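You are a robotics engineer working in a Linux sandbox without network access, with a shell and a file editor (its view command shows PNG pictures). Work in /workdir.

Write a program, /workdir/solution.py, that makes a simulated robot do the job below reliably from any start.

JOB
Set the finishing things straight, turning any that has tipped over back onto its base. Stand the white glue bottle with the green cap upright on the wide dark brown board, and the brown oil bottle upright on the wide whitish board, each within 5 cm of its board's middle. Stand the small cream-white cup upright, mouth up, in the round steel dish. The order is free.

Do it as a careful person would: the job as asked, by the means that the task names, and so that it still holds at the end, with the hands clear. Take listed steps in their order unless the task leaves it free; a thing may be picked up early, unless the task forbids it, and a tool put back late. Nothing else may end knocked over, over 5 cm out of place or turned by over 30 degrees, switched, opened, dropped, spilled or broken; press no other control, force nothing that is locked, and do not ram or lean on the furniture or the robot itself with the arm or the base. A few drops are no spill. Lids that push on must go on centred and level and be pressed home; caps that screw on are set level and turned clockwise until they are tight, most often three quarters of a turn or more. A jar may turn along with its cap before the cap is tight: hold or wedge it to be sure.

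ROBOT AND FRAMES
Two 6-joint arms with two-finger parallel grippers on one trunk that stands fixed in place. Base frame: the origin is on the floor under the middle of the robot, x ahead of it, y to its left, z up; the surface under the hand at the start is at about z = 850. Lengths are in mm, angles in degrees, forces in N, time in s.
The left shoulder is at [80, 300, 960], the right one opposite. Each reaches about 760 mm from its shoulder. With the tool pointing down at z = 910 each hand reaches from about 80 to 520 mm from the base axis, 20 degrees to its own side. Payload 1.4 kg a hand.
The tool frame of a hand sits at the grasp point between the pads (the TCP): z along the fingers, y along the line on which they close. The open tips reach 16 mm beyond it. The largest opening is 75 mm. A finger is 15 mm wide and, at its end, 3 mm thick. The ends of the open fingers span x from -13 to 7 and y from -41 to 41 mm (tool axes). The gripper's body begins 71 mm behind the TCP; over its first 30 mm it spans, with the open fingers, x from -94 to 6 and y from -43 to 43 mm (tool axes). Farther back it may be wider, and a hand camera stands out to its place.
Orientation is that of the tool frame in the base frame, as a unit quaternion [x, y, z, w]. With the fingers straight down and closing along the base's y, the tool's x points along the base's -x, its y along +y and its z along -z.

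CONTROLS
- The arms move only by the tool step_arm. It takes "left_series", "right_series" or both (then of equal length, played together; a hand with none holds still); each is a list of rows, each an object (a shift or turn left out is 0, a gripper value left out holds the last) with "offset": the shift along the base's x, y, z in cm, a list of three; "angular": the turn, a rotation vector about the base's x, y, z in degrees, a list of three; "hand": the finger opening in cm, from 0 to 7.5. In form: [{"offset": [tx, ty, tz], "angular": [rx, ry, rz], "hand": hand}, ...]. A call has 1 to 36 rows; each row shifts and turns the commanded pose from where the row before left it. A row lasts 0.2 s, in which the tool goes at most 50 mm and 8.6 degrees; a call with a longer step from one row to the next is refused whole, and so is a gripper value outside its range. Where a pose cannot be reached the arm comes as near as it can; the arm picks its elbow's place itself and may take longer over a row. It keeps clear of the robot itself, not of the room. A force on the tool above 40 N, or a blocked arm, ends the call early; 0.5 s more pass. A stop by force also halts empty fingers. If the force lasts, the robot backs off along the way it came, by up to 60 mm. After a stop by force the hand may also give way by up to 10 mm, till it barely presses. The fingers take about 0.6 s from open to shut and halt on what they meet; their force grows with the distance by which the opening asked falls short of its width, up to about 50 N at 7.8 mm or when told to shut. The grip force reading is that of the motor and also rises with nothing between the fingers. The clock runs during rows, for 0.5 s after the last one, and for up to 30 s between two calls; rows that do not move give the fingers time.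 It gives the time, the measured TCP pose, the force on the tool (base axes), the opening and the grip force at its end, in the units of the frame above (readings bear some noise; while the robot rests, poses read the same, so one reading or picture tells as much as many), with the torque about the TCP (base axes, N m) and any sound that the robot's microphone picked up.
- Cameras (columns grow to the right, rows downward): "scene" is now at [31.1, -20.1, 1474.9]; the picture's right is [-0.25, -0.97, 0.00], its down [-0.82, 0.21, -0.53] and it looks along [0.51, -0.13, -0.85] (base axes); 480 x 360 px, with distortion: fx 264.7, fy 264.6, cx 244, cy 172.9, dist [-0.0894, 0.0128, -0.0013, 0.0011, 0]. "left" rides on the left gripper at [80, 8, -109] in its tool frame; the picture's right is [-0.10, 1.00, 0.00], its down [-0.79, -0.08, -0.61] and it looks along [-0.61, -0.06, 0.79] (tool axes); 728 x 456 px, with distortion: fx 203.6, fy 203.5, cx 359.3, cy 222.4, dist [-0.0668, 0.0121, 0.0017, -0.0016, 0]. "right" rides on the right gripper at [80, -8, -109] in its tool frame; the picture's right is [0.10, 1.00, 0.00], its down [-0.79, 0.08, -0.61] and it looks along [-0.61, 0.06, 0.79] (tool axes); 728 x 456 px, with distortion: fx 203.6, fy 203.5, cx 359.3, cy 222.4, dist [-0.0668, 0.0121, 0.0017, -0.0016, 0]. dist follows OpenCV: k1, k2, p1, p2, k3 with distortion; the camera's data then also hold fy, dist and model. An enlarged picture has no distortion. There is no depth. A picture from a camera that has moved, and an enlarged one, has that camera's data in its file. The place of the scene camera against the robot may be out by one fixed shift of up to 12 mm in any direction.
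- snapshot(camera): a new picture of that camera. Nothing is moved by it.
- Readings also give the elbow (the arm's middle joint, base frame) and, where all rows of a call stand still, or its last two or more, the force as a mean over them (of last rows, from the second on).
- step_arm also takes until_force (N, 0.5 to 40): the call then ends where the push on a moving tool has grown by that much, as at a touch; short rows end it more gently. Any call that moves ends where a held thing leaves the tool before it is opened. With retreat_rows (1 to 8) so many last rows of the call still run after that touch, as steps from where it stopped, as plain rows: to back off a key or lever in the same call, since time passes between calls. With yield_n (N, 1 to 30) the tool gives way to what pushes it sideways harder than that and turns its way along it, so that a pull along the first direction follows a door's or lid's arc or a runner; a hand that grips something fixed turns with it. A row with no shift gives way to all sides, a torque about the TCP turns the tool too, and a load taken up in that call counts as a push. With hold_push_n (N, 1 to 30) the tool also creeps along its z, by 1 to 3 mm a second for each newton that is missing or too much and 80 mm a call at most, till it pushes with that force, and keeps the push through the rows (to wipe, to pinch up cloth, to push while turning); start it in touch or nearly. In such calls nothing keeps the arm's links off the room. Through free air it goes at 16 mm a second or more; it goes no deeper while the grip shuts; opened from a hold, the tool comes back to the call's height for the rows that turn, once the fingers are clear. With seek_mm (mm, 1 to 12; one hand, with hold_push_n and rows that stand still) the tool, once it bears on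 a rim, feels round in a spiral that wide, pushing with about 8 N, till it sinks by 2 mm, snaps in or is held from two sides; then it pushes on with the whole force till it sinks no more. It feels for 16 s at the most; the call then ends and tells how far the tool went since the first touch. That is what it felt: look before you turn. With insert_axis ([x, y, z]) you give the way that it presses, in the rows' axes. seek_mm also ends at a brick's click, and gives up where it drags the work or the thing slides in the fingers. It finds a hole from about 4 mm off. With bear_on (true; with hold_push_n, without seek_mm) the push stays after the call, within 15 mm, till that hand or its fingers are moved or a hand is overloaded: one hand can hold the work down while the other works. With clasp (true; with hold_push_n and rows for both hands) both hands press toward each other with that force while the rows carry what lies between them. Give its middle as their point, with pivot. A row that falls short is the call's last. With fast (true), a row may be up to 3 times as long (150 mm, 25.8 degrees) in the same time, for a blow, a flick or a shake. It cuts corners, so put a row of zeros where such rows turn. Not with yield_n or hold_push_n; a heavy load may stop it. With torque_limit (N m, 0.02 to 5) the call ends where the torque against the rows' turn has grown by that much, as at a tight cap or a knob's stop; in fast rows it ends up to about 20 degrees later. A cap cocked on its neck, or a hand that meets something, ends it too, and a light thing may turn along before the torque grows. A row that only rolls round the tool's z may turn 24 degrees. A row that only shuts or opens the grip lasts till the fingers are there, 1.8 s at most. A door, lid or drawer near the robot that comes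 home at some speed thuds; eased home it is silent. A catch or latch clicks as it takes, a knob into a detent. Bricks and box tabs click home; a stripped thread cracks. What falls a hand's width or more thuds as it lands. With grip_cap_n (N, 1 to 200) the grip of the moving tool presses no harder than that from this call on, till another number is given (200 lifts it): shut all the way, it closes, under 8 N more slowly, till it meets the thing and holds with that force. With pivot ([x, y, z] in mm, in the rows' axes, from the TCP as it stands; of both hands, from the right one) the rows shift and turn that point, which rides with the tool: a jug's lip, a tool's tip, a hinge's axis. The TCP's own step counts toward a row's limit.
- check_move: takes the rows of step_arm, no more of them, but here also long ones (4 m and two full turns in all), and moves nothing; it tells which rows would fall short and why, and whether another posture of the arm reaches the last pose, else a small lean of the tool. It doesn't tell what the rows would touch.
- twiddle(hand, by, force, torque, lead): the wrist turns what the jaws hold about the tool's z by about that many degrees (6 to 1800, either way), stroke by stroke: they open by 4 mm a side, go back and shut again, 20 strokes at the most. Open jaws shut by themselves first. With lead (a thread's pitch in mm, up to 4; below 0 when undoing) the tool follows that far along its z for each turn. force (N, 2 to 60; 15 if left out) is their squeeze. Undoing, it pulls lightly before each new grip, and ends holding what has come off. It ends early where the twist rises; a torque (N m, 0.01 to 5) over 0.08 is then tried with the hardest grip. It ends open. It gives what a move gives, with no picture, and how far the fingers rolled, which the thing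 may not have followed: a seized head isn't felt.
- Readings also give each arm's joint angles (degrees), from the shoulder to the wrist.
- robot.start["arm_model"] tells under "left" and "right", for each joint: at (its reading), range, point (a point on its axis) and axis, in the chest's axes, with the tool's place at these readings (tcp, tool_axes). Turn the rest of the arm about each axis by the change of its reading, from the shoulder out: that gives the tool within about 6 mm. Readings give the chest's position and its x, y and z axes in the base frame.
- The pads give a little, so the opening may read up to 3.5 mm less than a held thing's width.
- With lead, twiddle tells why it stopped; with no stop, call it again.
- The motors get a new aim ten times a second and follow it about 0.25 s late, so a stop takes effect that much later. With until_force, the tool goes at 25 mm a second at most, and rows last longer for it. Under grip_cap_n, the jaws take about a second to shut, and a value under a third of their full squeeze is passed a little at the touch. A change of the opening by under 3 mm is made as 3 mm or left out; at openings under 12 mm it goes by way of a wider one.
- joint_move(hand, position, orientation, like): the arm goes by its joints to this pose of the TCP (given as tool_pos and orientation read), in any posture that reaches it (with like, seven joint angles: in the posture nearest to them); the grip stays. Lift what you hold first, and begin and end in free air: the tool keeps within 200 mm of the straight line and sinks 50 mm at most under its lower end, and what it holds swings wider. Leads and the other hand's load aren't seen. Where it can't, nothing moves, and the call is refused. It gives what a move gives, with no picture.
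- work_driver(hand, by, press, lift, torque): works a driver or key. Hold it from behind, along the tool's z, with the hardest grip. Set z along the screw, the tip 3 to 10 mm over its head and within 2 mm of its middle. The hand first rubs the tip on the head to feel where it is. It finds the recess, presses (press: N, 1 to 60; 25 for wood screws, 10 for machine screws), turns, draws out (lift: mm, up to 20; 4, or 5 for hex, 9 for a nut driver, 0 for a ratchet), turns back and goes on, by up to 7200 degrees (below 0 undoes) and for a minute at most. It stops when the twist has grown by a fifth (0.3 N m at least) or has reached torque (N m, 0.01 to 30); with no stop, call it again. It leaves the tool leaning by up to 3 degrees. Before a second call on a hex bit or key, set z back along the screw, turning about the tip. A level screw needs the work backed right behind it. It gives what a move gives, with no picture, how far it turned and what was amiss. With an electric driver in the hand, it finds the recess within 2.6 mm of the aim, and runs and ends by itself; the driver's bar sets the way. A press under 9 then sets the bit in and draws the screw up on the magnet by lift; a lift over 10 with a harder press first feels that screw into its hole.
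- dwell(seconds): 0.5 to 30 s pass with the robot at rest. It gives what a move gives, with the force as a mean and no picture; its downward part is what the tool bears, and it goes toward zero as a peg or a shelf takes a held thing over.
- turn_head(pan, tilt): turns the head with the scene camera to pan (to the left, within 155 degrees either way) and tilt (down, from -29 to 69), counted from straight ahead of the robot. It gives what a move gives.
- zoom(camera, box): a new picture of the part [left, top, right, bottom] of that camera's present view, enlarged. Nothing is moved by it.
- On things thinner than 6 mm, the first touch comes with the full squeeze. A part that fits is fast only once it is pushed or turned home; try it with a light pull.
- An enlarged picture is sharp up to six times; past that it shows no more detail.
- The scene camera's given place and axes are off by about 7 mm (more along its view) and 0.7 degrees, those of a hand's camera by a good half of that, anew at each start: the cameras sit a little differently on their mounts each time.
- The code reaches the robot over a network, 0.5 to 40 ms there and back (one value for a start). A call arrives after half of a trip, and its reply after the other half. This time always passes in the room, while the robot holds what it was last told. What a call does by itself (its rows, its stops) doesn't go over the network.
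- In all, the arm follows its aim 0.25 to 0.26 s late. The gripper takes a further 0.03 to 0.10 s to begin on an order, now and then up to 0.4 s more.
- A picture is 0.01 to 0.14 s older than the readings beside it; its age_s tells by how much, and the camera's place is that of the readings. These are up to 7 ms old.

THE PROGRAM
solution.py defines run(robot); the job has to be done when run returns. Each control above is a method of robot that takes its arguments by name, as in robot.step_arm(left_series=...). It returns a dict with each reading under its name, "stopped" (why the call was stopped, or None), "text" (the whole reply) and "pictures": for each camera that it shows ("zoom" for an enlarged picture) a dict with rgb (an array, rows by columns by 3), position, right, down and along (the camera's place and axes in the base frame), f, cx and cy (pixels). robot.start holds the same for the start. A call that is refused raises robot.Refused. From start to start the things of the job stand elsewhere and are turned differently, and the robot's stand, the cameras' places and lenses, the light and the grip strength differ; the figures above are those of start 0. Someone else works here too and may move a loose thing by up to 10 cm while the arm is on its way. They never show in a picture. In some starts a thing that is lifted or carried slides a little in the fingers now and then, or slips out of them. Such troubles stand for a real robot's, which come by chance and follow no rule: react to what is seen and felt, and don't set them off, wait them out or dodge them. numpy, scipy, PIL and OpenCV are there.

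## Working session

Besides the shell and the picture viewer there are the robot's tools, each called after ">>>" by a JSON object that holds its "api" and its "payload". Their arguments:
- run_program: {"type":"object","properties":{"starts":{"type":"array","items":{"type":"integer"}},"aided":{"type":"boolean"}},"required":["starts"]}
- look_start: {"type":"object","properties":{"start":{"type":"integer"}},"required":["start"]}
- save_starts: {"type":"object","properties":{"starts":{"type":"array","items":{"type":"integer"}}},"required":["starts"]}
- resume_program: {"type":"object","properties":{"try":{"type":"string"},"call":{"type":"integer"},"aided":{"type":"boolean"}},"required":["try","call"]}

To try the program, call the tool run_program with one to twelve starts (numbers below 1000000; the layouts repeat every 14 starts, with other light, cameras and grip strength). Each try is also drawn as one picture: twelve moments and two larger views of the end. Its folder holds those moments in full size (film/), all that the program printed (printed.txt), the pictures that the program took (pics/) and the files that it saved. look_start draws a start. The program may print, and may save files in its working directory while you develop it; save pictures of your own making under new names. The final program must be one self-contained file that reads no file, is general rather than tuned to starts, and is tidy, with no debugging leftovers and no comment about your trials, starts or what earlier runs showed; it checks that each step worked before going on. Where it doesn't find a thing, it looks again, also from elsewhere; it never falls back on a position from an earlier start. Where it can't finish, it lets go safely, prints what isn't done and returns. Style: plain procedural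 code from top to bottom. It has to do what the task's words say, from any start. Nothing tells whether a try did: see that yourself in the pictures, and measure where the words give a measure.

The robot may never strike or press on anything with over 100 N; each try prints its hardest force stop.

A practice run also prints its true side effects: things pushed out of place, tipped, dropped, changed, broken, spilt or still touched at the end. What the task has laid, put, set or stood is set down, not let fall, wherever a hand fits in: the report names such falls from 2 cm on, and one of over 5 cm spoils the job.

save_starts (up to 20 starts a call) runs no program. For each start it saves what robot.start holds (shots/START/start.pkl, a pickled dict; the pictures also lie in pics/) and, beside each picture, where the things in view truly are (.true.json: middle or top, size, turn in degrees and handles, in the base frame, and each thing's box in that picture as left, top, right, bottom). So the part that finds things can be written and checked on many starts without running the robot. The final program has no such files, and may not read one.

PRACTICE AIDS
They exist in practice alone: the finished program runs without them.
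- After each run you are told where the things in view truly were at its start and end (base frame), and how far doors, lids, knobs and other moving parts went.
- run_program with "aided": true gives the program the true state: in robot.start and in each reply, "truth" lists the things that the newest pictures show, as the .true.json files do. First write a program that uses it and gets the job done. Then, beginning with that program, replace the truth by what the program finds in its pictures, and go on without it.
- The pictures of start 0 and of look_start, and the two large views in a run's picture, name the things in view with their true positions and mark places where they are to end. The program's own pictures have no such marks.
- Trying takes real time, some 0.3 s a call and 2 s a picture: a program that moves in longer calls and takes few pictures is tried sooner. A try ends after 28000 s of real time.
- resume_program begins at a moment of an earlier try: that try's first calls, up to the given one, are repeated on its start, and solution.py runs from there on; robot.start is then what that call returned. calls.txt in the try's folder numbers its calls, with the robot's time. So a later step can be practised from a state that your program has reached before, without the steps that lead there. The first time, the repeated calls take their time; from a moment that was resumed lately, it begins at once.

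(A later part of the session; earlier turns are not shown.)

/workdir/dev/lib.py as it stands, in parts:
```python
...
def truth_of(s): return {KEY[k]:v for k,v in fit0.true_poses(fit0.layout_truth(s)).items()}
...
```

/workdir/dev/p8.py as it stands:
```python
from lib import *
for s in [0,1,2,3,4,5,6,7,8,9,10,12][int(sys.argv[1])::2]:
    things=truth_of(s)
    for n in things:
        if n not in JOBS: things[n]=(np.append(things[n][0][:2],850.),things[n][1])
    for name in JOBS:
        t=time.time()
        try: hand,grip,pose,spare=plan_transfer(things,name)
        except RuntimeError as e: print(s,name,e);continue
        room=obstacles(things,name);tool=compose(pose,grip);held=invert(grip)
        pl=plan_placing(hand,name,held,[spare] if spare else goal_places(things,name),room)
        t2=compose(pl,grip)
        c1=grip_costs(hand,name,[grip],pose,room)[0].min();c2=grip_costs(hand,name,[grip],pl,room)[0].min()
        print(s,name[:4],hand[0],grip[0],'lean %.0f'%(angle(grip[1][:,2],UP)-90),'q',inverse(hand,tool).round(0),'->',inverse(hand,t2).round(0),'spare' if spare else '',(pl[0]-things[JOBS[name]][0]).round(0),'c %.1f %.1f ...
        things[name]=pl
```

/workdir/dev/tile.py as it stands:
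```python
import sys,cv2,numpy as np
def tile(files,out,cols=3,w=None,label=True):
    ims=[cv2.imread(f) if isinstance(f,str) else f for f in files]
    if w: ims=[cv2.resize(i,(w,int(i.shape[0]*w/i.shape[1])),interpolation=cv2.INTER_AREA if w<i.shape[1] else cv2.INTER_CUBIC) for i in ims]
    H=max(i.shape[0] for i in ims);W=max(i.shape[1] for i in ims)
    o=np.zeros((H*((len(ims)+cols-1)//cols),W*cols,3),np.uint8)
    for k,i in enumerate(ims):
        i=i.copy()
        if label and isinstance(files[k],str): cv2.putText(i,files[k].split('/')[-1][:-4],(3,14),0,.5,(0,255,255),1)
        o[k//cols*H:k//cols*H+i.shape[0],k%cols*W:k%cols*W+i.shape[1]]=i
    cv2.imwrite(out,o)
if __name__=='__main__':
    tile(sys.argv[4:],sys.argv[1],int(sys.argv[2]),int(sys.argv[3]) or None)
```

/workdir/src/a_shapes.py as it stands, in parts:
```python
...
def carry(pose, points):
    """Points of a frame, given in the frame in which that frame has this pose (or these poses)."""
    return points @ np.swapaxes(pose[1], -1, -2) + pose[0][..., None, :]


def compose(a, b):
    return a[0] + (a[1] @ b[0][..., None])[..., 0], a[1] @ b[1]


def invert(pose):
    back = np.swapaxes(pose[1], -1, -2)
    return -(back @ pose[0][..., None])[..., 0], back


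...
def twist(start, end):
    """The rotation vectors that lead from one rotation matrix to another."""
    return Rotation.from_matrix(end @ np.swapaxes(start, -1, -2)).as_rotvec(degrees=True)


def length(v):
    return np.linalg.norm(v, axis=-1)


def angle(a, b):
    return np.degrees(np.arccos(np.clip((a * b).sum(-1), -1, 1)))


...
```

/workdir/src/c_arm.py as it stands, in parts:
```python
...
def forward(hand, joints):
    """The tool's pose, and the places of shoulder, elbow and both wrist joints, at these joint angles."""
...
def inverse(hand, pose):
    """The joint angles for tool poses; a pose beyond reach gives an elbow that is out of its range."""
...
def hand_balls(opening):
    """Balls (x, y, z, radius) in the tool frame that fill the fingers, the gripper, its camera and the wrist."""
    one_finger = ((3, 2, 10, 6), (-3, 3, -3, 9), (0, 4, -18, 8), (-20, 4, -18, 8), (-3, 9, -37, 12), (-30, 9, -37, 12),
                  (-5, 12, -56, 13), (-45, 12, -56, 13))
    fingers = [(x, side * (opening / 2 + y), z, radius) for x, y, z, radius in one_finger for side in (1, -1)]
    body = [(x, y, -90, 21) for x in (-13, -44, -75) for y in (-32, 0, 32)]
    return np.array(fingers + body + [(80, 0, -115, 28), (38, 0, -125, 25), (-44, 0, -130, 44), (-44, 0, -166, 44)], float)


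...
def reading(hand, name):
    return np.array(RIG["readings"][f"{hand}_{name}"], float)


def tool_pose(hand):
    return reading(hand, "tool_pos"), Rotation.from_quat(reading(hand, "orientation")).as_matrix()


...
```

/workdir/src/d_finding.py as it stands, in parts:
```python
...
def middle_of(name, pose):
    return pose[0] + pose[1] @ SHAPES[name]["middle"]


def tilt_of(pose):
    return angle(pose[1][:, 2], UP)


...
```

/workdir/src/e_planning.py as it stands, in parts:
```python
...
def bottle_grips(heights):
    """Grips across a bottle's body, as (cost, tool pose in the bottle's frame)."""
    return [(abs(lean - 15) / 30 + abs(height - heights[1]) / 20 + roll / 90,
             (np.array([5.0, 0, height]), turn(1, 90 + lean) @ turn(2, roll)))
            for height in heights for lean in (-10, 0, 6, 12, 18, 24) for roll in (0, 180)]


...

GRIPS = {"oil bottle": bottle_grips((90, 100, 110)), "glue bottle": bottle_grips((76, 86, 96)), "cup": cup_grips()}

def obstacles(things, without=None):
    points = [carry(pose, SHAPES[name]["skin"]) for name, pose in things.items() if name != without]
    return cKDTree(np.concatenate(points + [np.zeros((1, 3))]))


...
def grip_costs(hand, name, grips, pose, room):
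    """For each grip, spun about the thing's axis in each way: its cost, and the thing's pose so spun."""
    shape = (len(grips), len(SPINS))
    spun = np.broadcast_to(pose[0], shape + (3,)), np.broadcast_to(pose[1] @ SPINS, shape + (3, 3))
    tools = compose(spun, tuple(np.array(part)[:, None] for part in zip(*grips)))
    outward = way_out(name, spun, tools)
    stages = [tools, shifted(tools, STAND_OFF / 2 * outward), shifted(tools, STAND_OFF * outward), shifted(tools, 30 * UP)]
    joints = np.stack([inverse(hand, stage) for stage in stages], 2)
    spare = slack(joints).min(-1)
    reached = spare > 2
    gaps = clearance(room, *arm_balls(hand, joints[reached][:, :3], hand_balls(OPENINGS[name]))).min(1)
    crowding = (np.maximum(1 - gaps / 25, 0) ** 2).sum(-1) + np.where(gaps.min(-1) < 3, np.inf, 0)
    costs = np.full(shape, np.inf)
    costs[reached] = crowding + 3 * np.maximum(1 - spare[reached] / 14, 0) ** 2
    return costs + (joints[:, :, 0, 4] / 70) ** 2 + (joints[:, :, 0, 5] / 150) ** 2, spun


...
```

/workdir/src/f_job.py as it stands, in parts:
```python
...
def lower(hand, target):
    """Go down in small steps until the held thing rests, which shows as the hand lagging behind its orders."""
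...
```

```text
2 glue r [ 5.  0. 86.] lean 6 q [-2. 36. 82. 59. -7. 90.] -> [ 21.  70.  39. -13.  -9.  -1.]  [-21.  -2.  22.] c 1.5 0.4 0.7s
2 cup r [  0.  -40.5  34. ] lean 58 q [ 37.  22. 118. -25.   1. -23.] -> [-1. 49. 58. 42. -2. 18.]  [-2. 10. 14.] c 0.0 0.6 0.2s
4 oil  l [  5.   0. 100.] lean 18 q [-19.  10. 131. -33.  -4.  -1.] -> [  0.  29. 100. -20.   0.   0.]  [ 0.  0. 20.] c 0.0 0.0 0.7s
4 glue r [ 5.  0. 86.] lean 12 q [ -5.  27.  99.  52. -13.  87.] -> [ 23.  48.  75. -20. -22.  -5.]  [ 0.  0. 22.] c 1.8 0.1 6.4s
4 cup r [  0.  -40.5  34. ] lean 71 q [ 44.  16. 116.  -5.  13. -12.] -> [-10.  46.  59.  57.  -5.  22.]  [ 3.  7. 14.] c 0.0 0.7 0.3s
6 oil  l [  5.   0. 100.] lean 18 q [-18.  31. 101. -24.   4.   1.] -> [ -4.  38.  85. -15.   3.   1.]  [ 0.  0. 20.] c 0.0 0.0 0.7s
6 glue r [ 5.  0. 86.] lean 6 q [-8. 51. 58. 70. -7. 84.] -> [ 19.  70.  39. -13. -11.  -1.]  [ 0.  0. 22.] c 3.5 0.8 1.0s
6 cup r [  0.  -40.5  34. ] lean 44 q [ 23.  27. 116. -32. -26. -39.] -> [-5. 54. 55. 26. -6. 10.]  [ 0.  8. 14.] c 0.3 0.8 0.2s
8 oil  l [  5.   0. 100.] lean 18 q [-16.  19. 119. -30.  -1.  -0.] -> [ -3.  35.  90. -17.  -3.  -1.]  [ 0.  0. 20.] c 0.0 0.0 0.8s
8 glue r [ 5.  0. 86.] lean 18 q [ -7.  33.  93.  46. -19.  85.] -> [ 23.  62.  44.   3. -14.  -5.]  [ 0.  0. 22.] c 3.9 0.3 4.0s
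8 cup r [  0.  -40.5  34. ] lean 58 q [ 37.  22. 118. -25.   1. -23.] -> [ -3.  49.  57.  44. -11.   3.]  [-5.  9. 14.] c 0.0 0.6 0.2s
10 oil  l [  5.   0. 100.] lean 18 q [-24.  14. 127. -32.  -1.  -0.] -> [ -8.  13. 122. -27.  -0.  -0.]  [ 0.  0. 20.] c 0.0 0.0 0.9s
10 glue r [ 5.  0. 86.] lean 18 q [-16.  26. 104.  46. -20.  76.] -> [17. 55. 58. -4.  2.  1.]  [ 0.  0. 22.] c 4.1 0.1 2.0s
10 cup r [  0.  -40.5  34. ] lean 71 q [ 38.   9. 127. -12.  10.  -9.] -> [-11.  40.  70.  52.   2.  43.]  [ 9.  4. 14.] c 0.0 0.6 0.3s
1 oil  l [  5.   0. 100.] lean 18 q [-16.  19. 119. -30.  -1.  -0.] -> [ -1.  18. 116. -26.  -1.  -0.]  [ 0.  0. 20.] c 0.0 0.0 0.7s
1 glue r [ 5.  0. 86.] lean 6 q [  2.  16. 113.  48.  -5. 102.] -> [ 25.  70.  38. -12. -12.  -1.]  [ -4. -30.  22.] c 1.4 0.9 2.4s
1 cup r [  0.  -40.5  34. ] lean 71 q [ 39.  23. 109.  -7.  11.  -8.] -> [-3. 44. 62. 56. -5. 22.]  [ 4.  9. 14.] c 0.0 0.5 0.3s
3 oil  l [  5.   0. 100.] lean 18 q [-16.  19. 119. -30.  -1.  -0.] -> [ -2.  40.  81. -13.  -2.  -1.]  [ 0.  0. 20.] c 0.0 0.0 0.8s
3 glue r [ 5.  0. 86.] lean 12 q [ -5.  37.  83.  58. -13.  88.] -> [ 21.  61.  51.  -9. -23.  -5.]  [ 0.  0. 22.] c 1.8 0.1 4.0s
3 cup r [  0.  -40.5  34. ] lean 58 q [ 37.  22. 118. -25.   1. -23.] -> [ 2. 46. 61. 46. 18. 53.]  [10.  2. 14.] c 0.0 0.7 0.2s
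5 oil  l [  5.   0. 100.] lean 18 q [-19.  10. 131. -33.  -4.  -1.] -> [  7.  12. 123. -27.  -0.  -0.]  [ 0.  0. 20.] c 0.0 0.0 0.7s
5 glue r [ 5.  0. 86.] lean 18 q [ -1.   5. 130.  41. -17.  99.] -> [ 23.  49.  68.  -8. -21.  -7.]  [ 0.  0. 22.] c 1.4 0.1 6.2s
5 cup r [  0.  -40.5  34. ] lean 71 q [ 44.  16. 116.  -5.  13. -12.] -> [ 1. 26. 91. 46.  8. 62.]  [10.  2. 14.] c 0.0 0.7 0.3s
7 oil  l [  5.   0. 100.] lean 18 q [-16.  19. 119. -30.  -1.  -0.] -> [  2.  39.  83. -14.   2.   1.]  [ 0.  0. 20.] c 0.0 0.0 0.8s
7 glue bottle no grip on the glue bottle leads to its place
7 cup r [  0.  -40.5  34. ] lean 58 q [ 37.  22. 118. -25.   1. -23.] -> [ -6.  48.  58.  46. -16.  -7.]  [-6.  8. 14.] c 0.0 0.6 0.3s
9 oil  l [  5.   0. 100.] lean 18 q [-18.  31. 101. -24.   4.   1.] -> [-3. 52. 60. -4.  4.  1.]  [ 0.  0. 20.] c 0.0 0.0 0.6s
9 glue r [ 5.  0. 86.] lean 18 q [-12.  46.  70.  58. -20.  79.] -> [21. 62. 43.  3.  5.  2.]  [-8.  0. 22.] c 3.2 0.6 1.5s
9 cup r [  0.  -40.5  34. ] lean 44 q [ 23.  27. 116. -32. -26. -39.] -> [-11.  51.  59.  26. -15.  -0.]  [-5.  9. 14.] c 0.3 0.8 0.2s
12 oil  l [  5.   0. 100.] lean 18 q [-24.  14. 127. -32.  -1.  -0.] -> [ -8.  25. 106. -23.  -0.  -0.]  [ 0.  0. 20.] c 0.0 0.0 0.8s
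12 glue r [ 5.  0. 86.] lean 6 q [-10.  27.  97.  55.  -7.  82.] -> [ 19.  46.  86. -35. -18.  -2.]  [ 0.  0. 22.] c 2.3 0.3 5.7s
12 cup r [  0.  -40.5  34. ] lean 71 q [ 38.   9. 127. -12.  10.  -9.] -> [-18.  43.  64.  56.  -7.  15.]  [ 1. 10. 14.] c 0.0 0.6 0.3s
```

```bash
cd /workdir && cat > dev/p9.py <<'E'
from lib import *
for s in [0,1,2,3,4,5,6,7,8,9,10,12]:
    things=truth_of(s);g=things['glue bottle'];d=things['steel dish']
    A=carry(g,np.outer([40,60,76,86,96,110],UP))
    room=obstacles(things,'glue bottle')
    print(s,middle_of('glue bottle',g),g[1][:,2].round(2),d[0],'axis-rim gap',(length((A-d[0])[:,:2])-74.5).round(0),room.query(A)[0].round(0))
E
python dev/p9.py
```

```text
0 [ 346.5 -273.7  880. ] [-0.3 -0.9  0. ] [ 513. -377.  850.] axis-rim gap [137. 129. 124. 121. 119. 117.] [ 81.  96. 109. 117. 120. 118.]
1 [ 402.7 -229.7  880. ] [-0.2 -1.   0. ] [ 563. -265.  850.] axis-rim gap [98. 93. 90. 90. 90. 90.] [83. 94. 91. 91. 91. 91.]
2 [ 490.9 -254.7  879. ] [-0. -1. -0.] [ 633. -257.  850.] axis-rim gap [74. 69. 68. 68. 68. 70.] [63. 71. 69. 69. 70. 72.]
3 [ 490.9 -254.7  879. ] [-0. -1. -0.] [ 631. -278.  850.] axis-rim gap [80. 73. 69. 67. 67. 66.] [63. 74. 71. 69. 68. 68.]
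4 [ 440.9 -254.7  879. ] [-0. -1. -0.] [ 572. -327.  850.] axis-rim gap [101.  88.  80.  75.  71.  66.] [63. 83. 81. 77. 73. 68.]
5 [ 345.7 -211.7  880. ] [-0.2 -1.   0. ] [ 517. -256.  850.] axis-rim gap [112. 107. 104. 102. 102. 102.] [ 83.  93. 103. 104. 103. 103.]
6 [ 540.9 -304.7  879. ] [-0. -1. -0.] [ 690. -296.  850.] axis-rim gap [77. 75. 74. 75. 76. 79.] [63. 76. 76. 76. 78. 81.]
7 [ 490.9 -254.7  879. ] [-0. -1. -0.] [ 600. -285.  850.] axis-rim gap [57. 47. 41. 39. 37. 36.] [59. 49. 44. 41. 39. 38.]
8 [ 490.9 -254.7  879. ] [-0. -1. -0.] [ 617. -261.  850.] axis-rim gap [60. 55. 52. 52. 52. 54.] [62. 56. 54. 54. 54. 56.]
9 [ 540.9 -304.7  879. ] [-0. -1. -0.] [ 669. -339.  850.] axis-rim gap [75. 66. 61. 58. 56. 55.] [63. 68. 63. 60. 58. 57.]
10 [ 440.9 -304.7  879. ] [-0. -1. -0.] [ 564. -344.  850.] axis-rim gap [74. 64. 58. 55. 52. 50.] [63. 65. 59. 56. 54. 53.]
12 [ 440.9 -304.7  879. ] [-0. -1. -0.] [ 549. -390.  850.] axis-rim gap [94. 80. 69. 63. 57. 50.] [63. 81. 71. 65. 59. 52.]
```

```bash
cd /workdir && python - <<'E'
p='src/c_arm.py';s=open(p).read()
a=s.index('    one_finger = ');b=s.index('    body = ')
s=s[:a]+'''    levels = ((13, 0, 5, 1), (4, -11, 5, 2), (-5, -17, 5, 3), (-15, -24, 5, 4), (-32, -36, 5, 13), (-54, -52, 5, 22))
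    fingers = [(x, side * (opening / 2 + y), z, 2) for z, back, front, y in levels for side in (1, -1)
               for x in np.linspace(back, front, 2 + (front - back) // 20)]
'''+s[b:]
open(p,'w').write(s)
p='src/e_planning.py';s=open(p).read()
s=s.replace('''abs(height - heights[1]) / 20''','''abs(height - heights[0]) / 20''')
s=s.replace('bottle_grips((90, 100, 110))','bottle_grips((100, 88, 110))').replace('bottle_grips((76, 86, 96))','bottle_grips((86, 96, 72, 56))')
s=s.replace('gaps.min(-1) < 3','gaps.min(-1) < 2')
open(p,'w').write(s)
E
cat > src/z_dev.py <<'E'


# ================================================================ DEV HARNESS
import pickle as _pk, time as _tm, sys as _sys, traceback as _tb
np.set_printoptions(suppress=True, linewidth=220, precision=1)
_LOG = []
_TR = {}
_TN = {'glue bottle': 'glue bottle', 'oil bottle': 'oil bottle', 'oil dish': 'cup', 'steel parts dish': 'steel dish', 'duct tape': 'tape roll',
       'walnut board': 'dark board', 'ash board': 'pale board', 'tape measure': 'tape measure', 'rubber stamp': 'stamp'}
_OUT = open('dev.txt', 'w')
def _p(*a):
    print('[%5.1f]' % RIG['readings'].get('time_s', 0), *a, file=_OUT); _OUT.flush()
def _truth(n):
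    t = _TR.get(n)
    return (np.array(t['centre']), t['tilt']) if t else None
class _Proxy:
    def __init__(self, r):
        self._r = r; self.start = r.start; self.Refused = r.Refused; self.n = 0
    def __getattr__(self, k):
        f = getattr(self._r, k)
        def call(**kw):
            r = f(**kw); self.n += 1
            for t in r.get('truth') or []:
                if t['name'] in _TN and 'centre' in t: _TR[_TN[t['name']]] = t
            if k == 'step_arm' and (r['stopped'] or 'reach' in r['text'] or 'sound' in r['text'].lower()):
                _p('  !! call', self.n, r['stopped'], '|', ' '.join(l for l in r['text'].split('\n') if not l.startswith(('left_', 'right_', 'chest', 'head', 'time')))[:300])
            return r
        return call
def _wrap(name, after, before=None):
    f = globals()[name]
    def g(*a, **k):
        t = _tm.process_time()
        b = before(*a, **k) if before else None
        r = f(*a, **k)
        after(r, _tm.process_time() - t, b, *a, **k)
        return r
    globals()[name] = g
_last = {}
def _slim(c): return {k: v for k, v in c.items() if k not in ('tones', 'votes', 'clear')} | {'clear8': (c['clear'] > 0)}
_wrap('hand_view', lambda r, t, b, *a: _last.update(hand=r))
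_wrap('head_view', lambda r, t, b, *a: _last.update(head=r))
def _a_sight(r, t, b, hand, name, expected, *a):
    c = _last['hand']; tool = tool_pose(hand)
    sc = fit(c, SHAPES[name], r, 1, 1, (1.2,))[1] if r is not None else -1
    _LOG.append(('sight', dict(call=RIG['robot'].n, pic=_slim(c), name=name, expected=expected, seen=r, tool=tool, args=a, hand=hand, opening=reading(hand, 'opening'), truth=_truth(name))))
    if r is None: _p('  sight #%d' % (len(_LOG) - 1), name, 'NONE'); return
    w = compose(tool, r); tr = _truth(name)
    _p('  sight #%d' % (len(_LOG) - 1), name, 'sc %.2f' % sc, 'd', middle_of(name, r) - middle_of(name, expected), 'rot', twist(expected[1], r[1]), 'world', middle_of(name, w), 'tilt %.1f' % tilt_of(w),
       ('err %s ttilt %s' % (middle_of(name, w) - tr[0], tr[1])) if tr else '', 'open %.1f' % reading(hand, 'opening'))
_wrap('sight', _a_sight)
def _a_cand(r, t, b, picture, things, name, spots):
    far = [x for x in r if length(middle_of(name, x[1]) - middle_of(name, r[0][1])) > 40]
    _p('  search', name, '%.2f' % r[0][0], 'next %.2f' % (far[0][0] if far else -1), middle_of(name, r[0][1]), 'tilt %.0f' % tilt_of(r[0][1]), '%.1fs' % t)
_wrap('candidates', _a_cand)
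def _a_measure(r, t, b, things, name, guesses):
    tr = _truth(name)
    _LOG.append(('measure', dict(call=RIG['robot'].n, pic=_slim(_last['head']), name=name, seen=r, guesses=guesses, things=dict(things))))
    _p('  measure #%d' % (len(_LOG) - 1), name, middle_of(name, r), 'axis', np.round(r[1][:, 2], 2).tolist(), ('err %s ttilt %s' % (middle_of(name, r) - tr[0], tr[1])) if tr else '')
_wrap('measure', _a_measure)
def _a_weigh(r, t, b, picture): _last.update(wide=picture)
_wrap('weigh_paints', _a_weigh)
def _a_look(r, t, b, things, names):
    _LOG.append(('look', dict(call=RIG['robot'].n, pic=_slim(_last['wide']), before=b, things=dict(things), names=list(names), truth=dict(_TR))))
    _p('look #%d' % (len(_LOG) - 1), 'missing', [n for n in names if n not in things], '%.1fs' % t)
_wrap('look_over', _a_look, lambda things, names: dict(things))
_wrap('gauge_head_height', lambda r, t, b, things: _p('head shift', RIG['head shift'], {n[:6]: (middle_of(n, p) - _truth(n)[0]).round().tolist() for n, p in things.items() if _truth(n)}))
_wrap('gauge_hand_camera', lambda r, t, b, h: _p('mount', h, RIG[h]['position']))
_wrap('plan_transfer', lambda r, t, b, things, name: _p('PLAN', name, r[0], r[1][0], 'lean %.0f' % (angle(r[1][1][:, 2], UP) - 90), 'q', inverse(r[0], compose(r[2], r[1])).round(), 'spare' if r[3] else '', r[3][1][0] if r[3] else '', '%.1fs' % t, 'call', RIG['robot'].n))
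_wrap('plan_placing', lambda r, t, b, hand, name, held, places, room: _p('  placing', None if r is None else (r[0], inverse(hand, compose(r, invert(held))).round()), '%.1fs' % t))
_wrap('plan_path', lambda r, t, b, hand, target, *a: _p('  path to', target[0], 'margin %.0f' % r[1], 'top %.0f' % forward(hand, r[0])[0][0][:, 2].max(), '%.1fs' % t))
_wrap('settle', lambda r, t, b, hand, target, *a: _p('  settle', b, '->', tool_pose(hand)[0] - target[0], twist(target[1], tool_pose(hand)[1]), 'F', reading(hand, 'wrist_force')), lambda hand, target, *a: tool_pose(hand)[0] - target[0])
def _a_play(r, t, b, hand, rows, **k):
    if len(rows) == 1 and 'offset' in rows[0]: _last.setdefault('steps', []).append('%.1f/%.0f' % (b - tool_pose(hand)[0][2], reading(hand, 'wrist_force')[2]))
_wrap('play', _a_play, lambda hand, rows, **k: tool_pose(hand)[0][2])
def _a_lower(r, t, b, hand, target, *a): _p('  lowered to', tool_pose(hand)[0] - target[0], ' '.join(_last.pop('steps', [])))
_wrap('lower', _a_lower)
_print = print
def print(*a, **k):
    if 'file' not in k: _print('[%5.1f]' % RIG['readings'].get('time_s', 0), '>>>', *a, 'call', RIG['robot'].n, file=_OUT)
    _print(*a, **k)
_run = run
def run(robot):
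    t = _tm.process_time()
    try:
        _run(_Proxy(robot))
    except Exception:
        _print(_tb.format_exc(), file=_OUT); _print(_tb.format_exc()[-600:])
    _p('END cpu %.0f' % (_tm.process_time() - t), 'calls', RIG['robot'].n)
    _pk.dump(_LOG, open('log.pkl', 'wb')); _OUT.close()
E
cat > dev/build.sh <<'E'
#!/bin/sh
cd /workdir
if [ "$1" = final ]; then cat src/[a-y]_*.py > solution.py; else cat src/[a-z]_*.py > solution.py; fi
python -c "import ast;ast.parse(open('solution.py').read())" && wc -l solution.py
E
chmod +x dev/build.sh; dev/build.sh; export OMP_NUM_THREADS=1 OPENBLAS_NUM_THREADS=1; (python dev/p8.py 0 > dev/o1 2>&1 & python dev/p8.py 1 > dev/o2 2>&1; wait); cat dev/o1 dev/o2 | grep glue
```

```text
1059 solution.py
0 glue r [ 5.  0. 86.] lean 18 q [-14.   4. 131.  41. -18.  94.] -> [18. 52. 62. -6.  3.  1.]  [ 0.  0. 22.] c 2.0 0.1 4.2s
2 glue r [ 5.  0. 86.] lean 6 q [-2. 36. 82. 59. -7. 90.] -> [ 21.  70.  39. -13.  -9.  -1.]  [-21.  -2.  22.] c 2.3 0.4 1.0s
4 glue r [ 5.  0. 86.] lean 12 q [ -5.  27.  99.  52. -13.  87.] -> [ 23.  48.  75. -20. -22.  -5.]  [ 0.  0. 22.] c 2.5 0.1 9.9s
6 glue r [ 5.  0. 86.] lean 6 q [-8. 43. 73. 56. -8. 84.] -> [ 19.  70.  39. -13. -11.  -1.]  [ 0.  0. 22.] c 2.9 0.8 1.5s
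8 glue r [ 5.  0. 96.] lean 12 q [ -6.  37.  82.  59. -13.  86.] -> [ 21.  61.  49.  -7. -23.  -5.]  [ 0.  0. 22.] c 4.3 0.1 6.0s
10 glue r [ 5.  0. 86.] lean 12 q [-13.  23. 105.  45. -14.  79.] -> [ 10.  60.  53.  -8. -34.  -8.]  [ 0.  0. 22.] c 4.7 0.4 3.1s
1 glue r [ 5.  0. 86.] lean 6 q [  2.  16. 113.  48.  -5. 102.] -> [ 25.  70.  38. -12. -12.  -1.]  [ -4. -30.  22.] c 2.1 0.9 3.6s
3 glue r [ 5.  0. 86.] lean 12 q [ -5.  37.  83.  58. -13.  88.] -> [ 21.  61.  51.  -9. -23.  -5.]  [ 0.  0. 22.] c 2.4 0.1 6.1s
5 glue r [ 5.  0. 86.] lean 18 q [ -1.   5. 130.  41. -17.  99.] -> [ 23.  49.  68.  -8. -21.  -7.]  [ 0.  0. 22.] c 2.1 0.1 9.5s
7 glue r [ 5.  0. 56.] lean 18 q [ -3.  44.  73.  68. -19.  89.] -> [ 21.  66.  42.   0. -15.  -5.]  [ -0. -10.  22.] c 8.2 0.4 7.2s
9 glue r [ 5.  0. 86.] lean 6 q [-8. 43. 73. 56. -8. 84.] -> [ 13.  67.  45. -15. -32.  -4.]  [ 0.  0. 22.] c 3.7 0.7 2.4s
12 glue r [ 5.  0. 86.] lean 12 q [-13.  29.  96.  55. -13.  79.] -> [ 20.  45.  81. -23. -17.  -4.]  [ 0.  0. 22.] c 3.4 0.1 8.4s
```

>>> {"api": "run_program", "payload": {"starts": [0,2], "aided": true}}

```text
start 0: the program ran to its end; ended at 295 s after 193 calls; force stops 0; side effects: none; picture: runs/005_start0/film.png
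truly, at the start (base frame, mm): glue bottle middle [347.0, -272.0, 880.0], turned -17.0 degrees; walnut board middle [714.0, -91.0, 861.0], turned 179.0 degrees; oil bottle middle [514.0, 105.0, 944.0], turned -90.0 degrees; ash board middle [596.0, 229.0, 860.0], turned -5.0 degrees; oil dish middle [423.0, -23.0, 891.0], turned -85.0 degrees; lid middle [323.0, -348.0, 880.0], turned -17.0 degrees; steel parts dish middle [513.0, -377.0, 871.0], turned 128.0 degrees; tape measure middle [450.0, -160.0, 883.0], turned -90.0 degrees; rubber stamp middle [465.0, 120.0, 889.0], turned -96.0 degrees; lid middle [514.0, 105.0, 1033.0], turned -90.0 degrees; oak rail middle [450.0, 570.0, 865.0], turned -90.0 degrees; wood shaving middle [590.0, -500.0, 852.0], turned -128.0 degrees; duct tape middle [517.0, -10.0, 874.0], turned -90.0 degrees; right dowel middle [670.0, 460.0, 898.0], slid to 0.0 (shut 0.0, open 14.0); glue brush middle [720.0, -280.0, 857.0], turned -90.0 degrees; wood shaving middle [600.0, -570.0, 853.0], turned 8.0 degrees
truly, at the end (base frame, mm): glue bottle middle [718.0, -84.0, 956.0], turned -149.0 degrees; walnut board middle [714.0, -91.0, 861.0], turned 179.0 degrees; oil bottle middle [483.0, 140.0, 944.0], turned -92.0 degrees; ash board middle [596.0, 229.0, 860.0], turned -5.0 degrees; oil dish middle [532.0, -373.0, 887.0], turned 172.0 degrees; spare dish top [513.0, -377.0, 864.0], turned 128.0 degrees; oak rail middle [450.0, 570.0, 865.0], turned -90.0 degrees; ash offcut middle [365.0, 690.0, 862.0], turned -60.0 degrees; steel parts dish middle [513.0, -377.0, 871.0], turned 128.0 degrees; walnut offcut middle [430.0, 720.0, 862.0], turned -90.0 degrees; vice jaw middle [310.0, -850.0, 920.0], slid to 0.0 (shut 0.0, open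 80.0); vice screw bar middle [235.0, -850.0, 896.0], turned to 0.0 degrees (shut 0.0, open 200.0); wood shaving middle [590.0, -500.0, 852.0], turned -128.0 degrees; wood shaving middle [600.0, -570.0, 853.0], turned 8.0 degrees; oak stick middle [570.0, -680.0, 862.0], turned 0.0 degrees; tape measure middle [450.0, -160.0, 883.0], turned -90.0 degrees
truly, parts that move: right dowel slides from 0 (shut) to 14 (open) mm: 0 at the start, 0 to 0 on the way, 0 at the end; middle bench drawer slides from 0 (shut) to 360 (open) mm: 0 at the start, 0 to 0 on the way, 0 at the end; vice jaw slides from 0 (shut) to 80 (open) mm: 0 at the start, 0 to 0 on the way, 0 at the end; vice screw bar turns from 0 (shut) to 200 (open) degrees: 0 at the start, 0 to 0 on the way, 0 at the end; right bench drawer slides from 0 (shut) to 360 (open) mm: 0 at the start, 0 to 0 on the way, 0 at the end; left bench drawer slides from 0 (shut) to 360 (open) mm: 0 at the start, 0 to 0 on the way, 0 at the end
oil bottle: the left hand is 33 mm off its aim
oil bottle: the left hand is 31 mm off its aim
oil bottle: the left hand is 34 mm off its aim
cup: the right hand's camera doesn't see the cup
Not done: the oil bottle does not stand on its pale board.

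start 2: the program ran to its end; ended at 325 s after 214 calls; force stops 0; side effects: none; picture: runs/005_start2/film.png
truly, at the start (base frame, mm): glue bottle middle [491.0, -253.0, 879.0], turned -1.0 degrees; walnut board middle [769.0, -6.0, 861.0], turned -17.0 degrees; oil bottle middle [564.0, 155.0, 944.0], turned -90.0 degrees; ash board middle [695.0, 219.0, 860.0], turned 88.0 degrees; oil dish middle [473.0, 27.0, 891.0], turned -85.0 degrees; spare dish top [633.0, -257.0, 864.0], turned -79.0 degrees; lid middle [488.0, -332.0, 878.0], turned -1.0 degrees; rubber stamp middle [515.0, 170.0, 889.0], turned -96.0 degrees; tape measure middle [500.0, -110.0, 883.0], turned -90.0 degrees; steel parts dish middle [633.0, -257.0, 871.0], turned -79.0 degrees; lid middle [564.0, 155.0, 1033.0], turned -90.0 degrees; duct tape middle [567.0, 40.0, 874.0], turned -90.0 degrees; oak rail middle [500.0, 620.0, 865.0], turned -90.0 degrees; wood shaving middle [650.0, -520.0, 853.0], turned 8.0 degrees; right bench drawer middle [579.0, -515.0, 695.0], slid to 0.0 (shut 0.0, open 360.0); middle bench drawer middle [579.0, 75.0, 695.0], slid to 0.0 (shut 0.0, open 360.0)
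truly, at the end (base frame, mm): glue bottle middle [740.0, -1.0, 956.0], turned 37.0 degrees; walnut board middle [769.0, -6.0, 861.0], turned -17.0 degrees; oil bottle middle [540.0, 160.0, 944.0], turned -91.0 degrees; ash board middle [695.0, 219.0, 860.0], turned 88.0 degrees; oil dish middle [458.0, -246.0, 873.0], turned -163.0 degrees; spare dish top [633.0, -257.0, 864.0], turned -79.0 degrees; vice screw bar middle [285.0, -800.0, 896.0], turned to 0.0 degrees (shut 0.0, open 200.0); oak rail middle [500.0, 620.0, 865.0], turned -90.0 degrees; ash offcut middle [415.0, 740.0, 862.0], turned -60.0 degrees; vice jaw middle [360.0, -800.0, 920.0], slid to 0.0 (shut 0.0, open 80.0); walnut offcut middle [480.0, 770.0, 862.0], turned -90.0 degrees; oak stick middle [620.0, -630.0, 862.0], turned 0.0 degrees; wood shaving middle [640.0, -450.0, 852.0], turned -128.0 degrees; wood shaving middle [650.0, -520.0, 853.0], turned 8.0 degrees
truly, parts that move: right bench drawer slides from 0 (shut) to 360 (open) mm: 0 at the start, 0 to 0 on the way, 0 at the end; middle bench drawer slides from 0 (shut) to 360 (open) mm: 0 at the start, 0 to 0 on the way, 0 at the end; right dowel slides from 0 (shut) to 14 (open) mm: 0 at the start, 0 to 0 on the way, 0 at the end; vice jaw slides from 0 (shut) to 80 (open) mm: 0 at the start, 0 to 0 on the way, 0 at the end; vice screw bar turns from 0 (shut) to 200 (open) degrees: 0 at the start, 0 to 0 on the way, 0 at the end
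oil bottle: the left hand is 33 mm off its aim
oil bottle: the left hand is 33 mm off its aim
oil bottle: the oil bottle is not in the left hand
cup: the cup has been moved
cup: the cup has been moved
Not done: the oil bottle does not stand on its pale board.
Not done: the cup does not stand on its steel dish.
```

```bash
cd /workdir && cut -c1-210 runs/005_start0/dev.txt | head -130
```

```text
[  7.2] mount right [  79.7   -6.  -114.4]
[ 14.5] mount left [  86.7    6.8 -111.7]
[ 15.9]   search oil bottle 1.11 next 0.61 [538.8 113.1 945.8] tilt 0 1.2s
[ 15.9]   measure #0 oil bottle [539.5 112.7 945.8] axis [0.0, 0.0, 1.0] err [25.5  7.7  1.8] ttilt 0
[ 15.9]   search glue bottle 1.68 next 0.69 [ 364. -281.  880.] tilt 90 1.2s
[ 15.9]   measure #1 glue bottle [ 362.8 -282.9  880.1] axis [-0.31, -0.95, 0.0] err [ 15.8 -10.9   0.1] ttilt 90
[ 15.9]   search cup 1.30 next 0.89 [439.8 -20.4 892.1] tilt 49 1.6s
[ 15.9]   measure #2 cup [433.4 -28.2 885.5] axis [-0.35, 0.16, 0.92] err [10.4 -5.2 -5.5] ttilt 46
[ 15.9]   search steel dish 1.04 next 0.27 [ 537.8 -389.2  871. ] tilt 0 0.2s
[ 15.9]   measure #3 steel dish [ 534.5 -387.8  871. ] axis [-0.0, 0.0, 1.0] err [ 21.5 -10.8   0. ] ttilt 0
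[ 15.9]   search dark board 1.25 next 0.99 [743.7 -89.2 861. ] tilt 0 0.8s
[ 15.9]   measure #4 dark board [740.6 -89.3 861.4] axis [-0.0, 0.0, 1.0] err [26.6  1.7  0.4] ttilt 0
[ 15.9]   search pale board 1.39 next 0.99 [616.6 241.3 860. ] tilt 0 0.9s
[ 15.9]   measure #5 pale board [615.1 239.9 860.2] axis [-0.0, -0.01, 1.0] err [19.1 10.9  0.2] ttilt 0
[ 15.9]   search tape roll 1.18 next 0.33 [538.6  -6.3 874. ] tilt 0 0.3s
[ 15.9]   measure #6 tape roll [539.1  -5.5 874.1] axis [-0.0, -0.0, 1.0] err [22.1  4.5  0.1] ttilt 0
[ 15.9]   search tape measure 0.99 next 0.59 [ 469.2 -161.3  883. ] tilt 0 1.1s
[ 15.9]   measure #7 tape measure [ 469.2 -162.6  883. ] axis [-0.0, 0.0, 1.0] err [19.2 -2.6 -0. ] ttilt 1
[ 15.9]   search stamp 0.45 next 0.43 [ 325.7 -156.8  889. ] tilt 0 1.2s
[ 15.9] look #8 missing ['stamp'] 9.2s
[ 15.9] head shift [ -0.   -0.  -19.3] {'oil bo': [8.0, 4.0, 2.0], 'glue b': [6.0, -2.0, 0.0], 'cup': [-2.0, -4.0, -6.0], 'steel ': [6.0, 1.0, 0.0], 'dark b': [5.0, 4.0, 0.0], 'pale b': [2.0, 3.0, 0.0], 'tape r
[ 15.9] PLAN oil bottle left [  5.   0. 100.] lean 18 q [-24.  15. 125. -32.  -5.  -2.]   0.5s call 21
[ 26.9]   path to [468.1 127.2 970.1] margin 13 top 1013 0.4s
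[ 33.6]   search dark board 1.48 next 0.95 [725.1 -86.4 861. ] tilt 0 0.8s
[ 33.6]   measure #9 dark board [723.9 -88.5 861.2] axis [-0.01, 0.0, 1.0] err [9.9 2.5 0.2] ttilt 0
[ 33.6]   search tape measure 0.83 next 0.57 [ 455.2 -155.   883. ] tilt 0 1.0s
[ 33.6]   measure #10 tape measure [ 456.  -158.9  883. ] axis [-0.0, -0.0, 1.0] err [6.  1.1 0. ] ttilt 1
[ 33.6]   search stamp 0.55 next 0.50 [825.9  77.6 889. ] tilt 0 1.2s
[ 33.6] look #11 missing ['stamp'] 3.3s
[ 33.6]   sight #12 oil bottle sc 0.60 d [-1.8 -8.5 -5.7] rot [ 0.4 -0.2 -1.3] world [514.5 102.3 949.4] tilt 1.6 err [ 0.5 -2.7  5.4] ttilt 0 open 75.0
[ 41.2]   settle [ 2.1  0.1 -2.8] -> [-0.6 -0.1 -0. ] [-0.   0.3 -0. ] F [ 1.8 -0.4 -1.2]
[ 41.2]   sight #13 oil bottle sc 0.63 d [-0.3  0.8 -0.4] rot [ 0.1  0.1 -0.2] world [514.5 103.1 949.9] tilt 1.9 err [ 0.5 -1.9  5.9] ttilt 0 open 75.0
[ 43.9]   settle [-4.3  0.1  0.7] -> [0.2 0.9 0.1] [-0.2 -0.1  0. ] F [-3.3  0.9  0.5]
[ 43.9]   sight #14 oil bottle sc 0.58 d [0.4 0.9 0.4] rot [-0.   0.   0.1] world [515.1 103.9 949.3] tilt 1.8 err [ 1.1 -1.1  5.3] ttilt 0 open 75.0
[ 47.3]   settle [ 0.8 -1.5  3.2] -> [ 0.3 -1.   0.6] [ 0.1  0.1 -0.3] F [-3.3  2.4  2. ]
[ 50.3]   sight #15 oil bottle sc 0.45 d [ 0.1 -0.  -0. ] rot [-0.  -1.9  0. ] world [515.  103.9 949.2] tilt 2.7 err [ 1.  -1.1  5.2] ttilt 0 open 61.4
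[ 52.7] >>> oil bottle: the left hand is 33 mm off its aim call 41
[ 56.0]   path to [ 240.  500. 1010.] margin 0 top 1013 0.3s
[ 63.8]   search oil bottle 1.10 next 0.66 [510.  121.3 945.7] tilt 0 1.2s
[ 63.8]   measure #16 oil bottle [508.8 120.2 945.8] axis [-0.0, 0.0, 1.0] err [0.8 1.2 1.8] ttilt 0
[ 63.8]   search pale board 1.46 next 0.81 [599.7 231.  860. ] tilt 0 0.8s
[ 63.8]   measure #17 pale board [598.3 229.4 860.3] axis [-0.01, 0.0, 1.0] err [2.3 0.4 0.3] ttilt 0
[ 63.8]   search stamp 0.52 next 0.43 [822.2  88.4 889. ] tilt 0 1.2s
[ 63.8] look #18 missing ['stamp'] 3.4s
[ 63.8] PLAN oil bottle left [  5.   0. 100.] lean 18 q [-21.  12. 130. -33.   4.   1.]   0.5s call 47
[ 68.9]   path to [457.2 144.1 969.9] margin 13 top 1010 0.4s
[ 75.4]   search stamp 0.55 next 0.50 [822.4  88.8 889. ] tilt 0 1.2s
[ 75.4] look #19 missing ['stamp'] 1.3s
[ 75.4]   sight #20 oil bottle sc 0.62 d [-3.6 -3.1 -0.4] rot [ 0.5  0.1 -1.5] world [508.2 117.  949.3] tilt 1.7 err [ 0.2 -2.   5.3] ttilt 0 open 74.5
[ 79.1]   settle [-1.3  1.7 -2.8] -> [ 0.5 -0.   1. ] [ 0.1 -0.5 -0. ] F [-2.   1.9 -0.1]
[ 79.1]   sight #21 oil bottle sc 0.62 d [-0.3 -0.8  0.7] rot [ 0.  -0.4 -0.2] world [508.6 116.  949.4] tilt 1.9 err [ 0.6 -3.   5.4] ttilt 0 open 74.5
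[ 80.8]   settle [-0.5 -1.  -0.2] -> [-0.5 -1.  -0.2] [-0.2  0.  -0.2] F [-3.2  2.6 -0.1]
[ 80.8]   sight #22 oil bottle sc 0.55 d [ 0.3  0.3 -0.2] rot [-0.   0.4  0.1] world [508.4 116.4 949.2] tilt 1.8 err [ 0.4 -2.6  5.2] ttilt 0 open 74.5
[ 82.4]   settle [-0.   0.2  0.3] -> [-0.   0.2  0.3] [-0.1  0.1 -0.3] F [-3.2  2.   0.6]
[ 85.1]   sight #23 oil bottle sc 0.43 d [0.4 0.1 0.3] rot [-0.1 -0.   0.3] world [508.6 116.4 948.8] tilt 1.4 err [ 0.6 -2.6  4.8] ttilt 0 open 62.3
[ 87.3] >>> oil bottle: the left hand is 31 mm off its aim call 60
[ 90.6]   path to [ 240.  500. 1010.] margin 3 top 1017 0.4s
[ 97.7]   search oil bottle 1.07 next 0.54 [493.8 124.5 945.7] tilt 0 1.3s
[ 97.7]   measure #24 oil bottle [492.9 123.6 945.8] axis [-0.0, 0.0, 1.0] err [ 0.9 -1.4  1.8] ttilt 0
[ 97.7]   search stamp 0.76 next 0.45 [450.5 122.4 889. ] tilt 0 1.2s
[ 97.7]   measure #25 stamp [449.8 121.7 889. ] axis [-0.0, 0.0, 1.0] err [ 2.8 -1.3 -0. ] ttilt 0
[ 97.7] look #26 missing [] 2.7s
[ 97.7] PLAN oil bottle left [  5.   0. 100.] lean 18 q [-23.   8. 133. -34.  -4.  -1.]   0.6s call 66
[102.2]   path to [439.3 142.6 969.9] margin 13 top 1009 0.5s
[109.2]   search stamp 0.49 next 0.48 [ 317.1 -156.3  889. ] tilt 0 1.2s
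[109.2] look #27 missing [] 1.4s
[109.2]   sight #28 oil bottle sc 0.61 d [-4.3 -1.4  0. ] rot [ 0.6 -0.5 -1.7] world [493.8 121.9 949.8] tilt 2.1 err [ 1.8 -3.1  5.8] ttilt 0 open 75.0
[113.0]   settle [ 1.1 -0.6  2.1] -> [ 0.8 -0.7 -0.1] [-0.1 -0.3 -0.1] F [-1.9  0.6 -0.1]
[113.0]   sight #29 oil bottle sc 0.61 d [0.4 1.8 0.3] rot [-0.1 -0.   0.2] world [494.5 123.5 949.3] tilt 1.9 err [ 2.5 -1.5  5.3] ttilt 0 open 75.0
[118.3]   settle [-5.2  1.2 -6.7] -> [ 0.8 -0.1 -0. ] [-0.   0.1 -0.1] F [-0.4  0.3  0.3]
[118.3]   sight #30 oil bottle sc 0.51 d [ 0.6 -1.5 -0.9] rot [ 0.1  0.7 -0.3] world [493.  122.5 949.1] tilt 2.1 err [ 1.  -2.5  5.1] ttilt 0 open 75.0
[123.7]   settle [-2.3  1.4 -1.1] -> [-0.1 -0.  -0.6] [-0.1  0.  -0.1] F [ 0.  -0.2  1.8]
[126.6]   sight #31 oil bottle sc 0.41 d [-0.2  0.1  0.5] rot [-0.1 -0.6  0.4] world [493.6 122.4 949.2] tilt 1.7 err [ 1.6 -1.6  5.2] ttilt 0 open 61.6
[129.0] >>> oil bottle: the left hand is 34 mm off its aim call 87
[132.3]   path to [ 240.  500. 1010.] margin 0 top 1026 0.4s
[140.0]   search oil bottle 1.01 next 0.49 [484.1 138.3 945.7] tilt 0 1.3s
[140.0]   measure #32 oil bottle [482.9 137.6 945.8] axis [-0.0, 0.01, 1.0] err [-0.1 -2.4  1.8] ttilt 0
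[140.0]   search stamp 0.77 next 0.46 [442.9 123.2 889. ] tilt 0 1.3s
[140.0]   measure #33 stamp [442.1 122.3 889. ] axis [-0.0, 0.0, 1.0] err [ 3.1 -1.7 -0. ] ttilt 0
[140.0] look #34 missing [] 2.7s
[140.0] PLAN glue bottle right [ 5.  0. 86.] lean 18 q [-14.   7. 128.  45. -18.  94.]   2.8s call 93
[146.7]   path to [ 342.9 -298.   937. ] margin 15 top 1015 0.5s
[152.4] look #35 missing [] 0.1s
[152.4]   sight #36 glue bottle sc 0.70 d [ 1.9 -3.1  0.8] rot [ 0.6  0.4 -1.9] world [ 346.8 -275.9  879.9] tilt 90.2 err [-0.2 -3.9 -0.1] ttilt 90 open 75.0
[154.0]   settle [ 1.1 -0.7 -0.1] -> [ 1.1 -0.7 -0.1] [ 0.1 -0.1 -0.5] F [-0.8 -1.5  1.5]
[154.0]   sight #37 glue bottle sc 0.70 d [ 0.2 -0.4  0.2] rot [ 0.   0.1 -0.1] world [ 346.6 -275.5  879.7] tilt 90.3 err [-0.4 -3.5 -0.3] ttilt 90 open 75.0
[155.7]   settle [-0.3  0.5 -0.3] -> [-0.3  0.5 -0.3] [ 0.1 -0.   0.1] F [-2.9  0.2  1.5]
[155.7]   sight #38 glue bottle sc 0.66 d [ 0.3 -1.7 -0.7] rot [-0.1 -0.5  0.3] world [ 345.  -275.   880.5] tilt 89.7 err [-2.  -3.   0.5] ttilt 90 open 75.0
[161.0]   settle [0.8 1.3 2.2] -> [-0.3  0.4 -1. ] [-0.   0.2 -0.1] F [-0.6  0.3 -1.8]
[163.8]   sight #39 glue bottle sc 0.50 d [ 0.3 -0.5 -0.6] rot [ 0.   0.7 -0.1] world [ 344.5 -274.7  881.2] tilt 90.4 err [-2.5 -2.7  1.2] ttilt 90 open 58.2
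[166.9]   settle [-2.3 -1.4 -7.5] -> [-0.2 -2.4 -1.6] [-0.8  0.5 -0. ] F [ 0.8  0.4 -3.5]
[166.9]   sight #40 glue bottle sc 0.50 d [-0.  -0.1  0. ] rot [-0.  -0.1  0. ] world [ 344.3 -277.   914.6] tilt 89.4 err [-2.7 -3.   1.6] ttilt 89 open 58.2
[166.9]   placing (array([718.4, -91.4, 872. ]), array([18., 54., 60., -6.,  3.,  1.])) 0.1s
[166.9]   path to [724.5 -89.4 988.1] margin 14 top 1007 2.1s
[183.6]   settle [ -3.6  -1.9 -10.9] -> [-0.6  0.7 -1.6] [-0.2  0.4 -0.1] F [ 2.5  1.6 -5.1]
[183.6]   sight #41 glue bottle sc 0.60 d [ 0.1  0.  -0. ] rot [-0.  1.  0.] world [717.7 -90.7 986.2] tilt 1.4 err [-3.3  3.3 20.2] ttilt 4 open 58.2
[183.6] look #42 missing [] 0.2s
[183.6]   placing (array([718.4, -91.4, 872. ]), array([ 13.,  57.,  55.,  -4., -24.,  -7.])) 0.1s
[194.8]   lowered to [-0.7  1.  18.2] 5.8/-4 0.1/-2 -0.1/-0 3.9/-0 2.2/-1 4.6/0 5.2/-2 0.4/-1 0.4/-0 0.6/1
[196.1]   sight #43 glue bottle sc 0.39 d [4.5 7.6 1.4] rot [ 1.   4.7 -3.3] world [716.2 -82.9 978.5] tilt 2.1 err [-1.8  1.1 22.5] ttilt 0 open 75.0
[198.1]   settle [ 3.6 -4.8 -0.2] -> [ 0.8 -0.2  0.4] [ 0.1 -0.5  0.3] F [7.4 1.3 0.1]
[201.0]   path to [ 240. -500. 1010.] margin 15 top 1010 0.9s
[209.4]   search glue bottle 1.40 next 0.68 [722.9 -83.6 957.7] tilt 0 1.5s
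[209.4]   measure #44 glue bottle [721.2 -84.1 957.8] axis [0.0, 0.0, 1.0] err [ 3.2 -0.1  1.8] ttilt 0
[209.4] look #45 missing [] 1.7s
[209.4] PLAN cup right [  0.  -40.5  34. ] lean 71 q [36. 26. 90. 39.  7. -7.]   0.4s call 139
[214.0]   path to [412.1 -48.3 969.7] margin 25 top 1019 0.7s
[221.5] look #46 missing [] 0.2s
[221.5]   sight #47 cup sc 0.32 d [-6.7  5.9  8.6] rot [-1.8  0.2  0.5] world [419.8 -20.4 879.6] tilt 20.7 err [ -3.2   2.6 -11.4] ttilt 46 open 36.1
[226.0]   settle [-1.4  1.8  0.9] -> [ 0.   0.3 -1.4] [-0.   0.3  0. ] F [-0.1  0.4 -0.3]
[226.0]   sight #48 cup NONE
[226.0] >>> cup: the right hand's camera doesn't see the cup call 148
[228.8]   path to [ 240. -500. 1010.] margin 28 top 1010 0.7s
[236.1]   search cup 1.34 next 0.88 [415.7 -22.3 886.1] tilt 20 1.9s
[236.1]   measure #49 cup [422.1 -22.7 891.9] axis [-0.68, -0.15, 0.72] err [-0.9  0.3  0.9] ttilt 46
[236.1] look #50 missing [] 2.2s
[236.1] PLAN cup right [  0.  -40.5  34. ] lean 71 q [ 34.   9. 130. -15.   3.  -3.]   0.4s call 153
[239.7]   path to [387.6 -70.  955. ] margin 24 top 1018 0.6s
[246.9] look #51 missing [] 0.2s
[246.9]   sight #52 cup sc 0.62 d [-13.9   5.4  -6.4] rot [-0.3 -5.2 -1. ] world [420.4 -16.2 906.6] tilt 49.2 err [-2.6  6.8 15.6] ttilt 46 open 36.1
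[250.4]   settle [-0.1 -1.6 -7.2] -> [-0.3  0.1 -0.1] [-0.1 -0.2 -0.1] F [ 1.5  1.4 -1.1]
[250.4]   sight #53 cup sc 0.60 d [-1.1 -1.6 -0.7] rot [-0.1 -0.1  0. ] world [421.1 -17.5 908. ] tilt 49.2 err [-1.9  5.5 17. ] ttilt 46 open 36.1
[253.0]   settle [-1.1 -1.6  3.1] -> [ 0.2 -0.   1. ] [ 0.4 -0.2  0.2] F [-5.1 -3.4 -1.6]
[253.0]   sight #54 cup sc 0.50 d [1.6 0.2 0.8] rot [-0.   0.3  0.1] world [421.  -17.4 906.2] tilt 48.9 err [-2.   5.6 15.2] ttilt 46 open 36.1
[258.4]   settle [-2.3 -0.8 -1.5] -> [ 0.8  0.3 -0. ] [ 0.1 -0.  -0.1] F [1.5 0.9 1. ]
[260.6]   sight #55 cup sc 0.55 d [ 2.9  0.4 -1.5] rot [-3.4  1.9  1.2] world [418.6 -18.7 904.4] tilt 46.1 err [-2.4  3.3 13.4] ttilt 42 open 5.3
[264.1]   settle [ -3.   -5.  -16.4] -> [-0.4 -0.7 -0.9] [-0.5  0.1 -0.2] F [ 1.1 -0.3 -4.1]
[264.1]   sight #56 cup sc 0.61 d [-0.1 -0.3 -0.4] rot [-0.6 -0.   0.2] world [406.3 -19.9 938.5] tilt 45.7 err [-3.7  5.1 14.5] ttilt 41 open 5.3
[264.1]   placing (array([ 523.1, -375.8,  864. ]), array([-14.,  30.,  85.,  49.,   6.,  46.])) 0.0s
[264.1]   path to [ 488.2 -391.7  928.6] margin 14 top 994 2.0s
```

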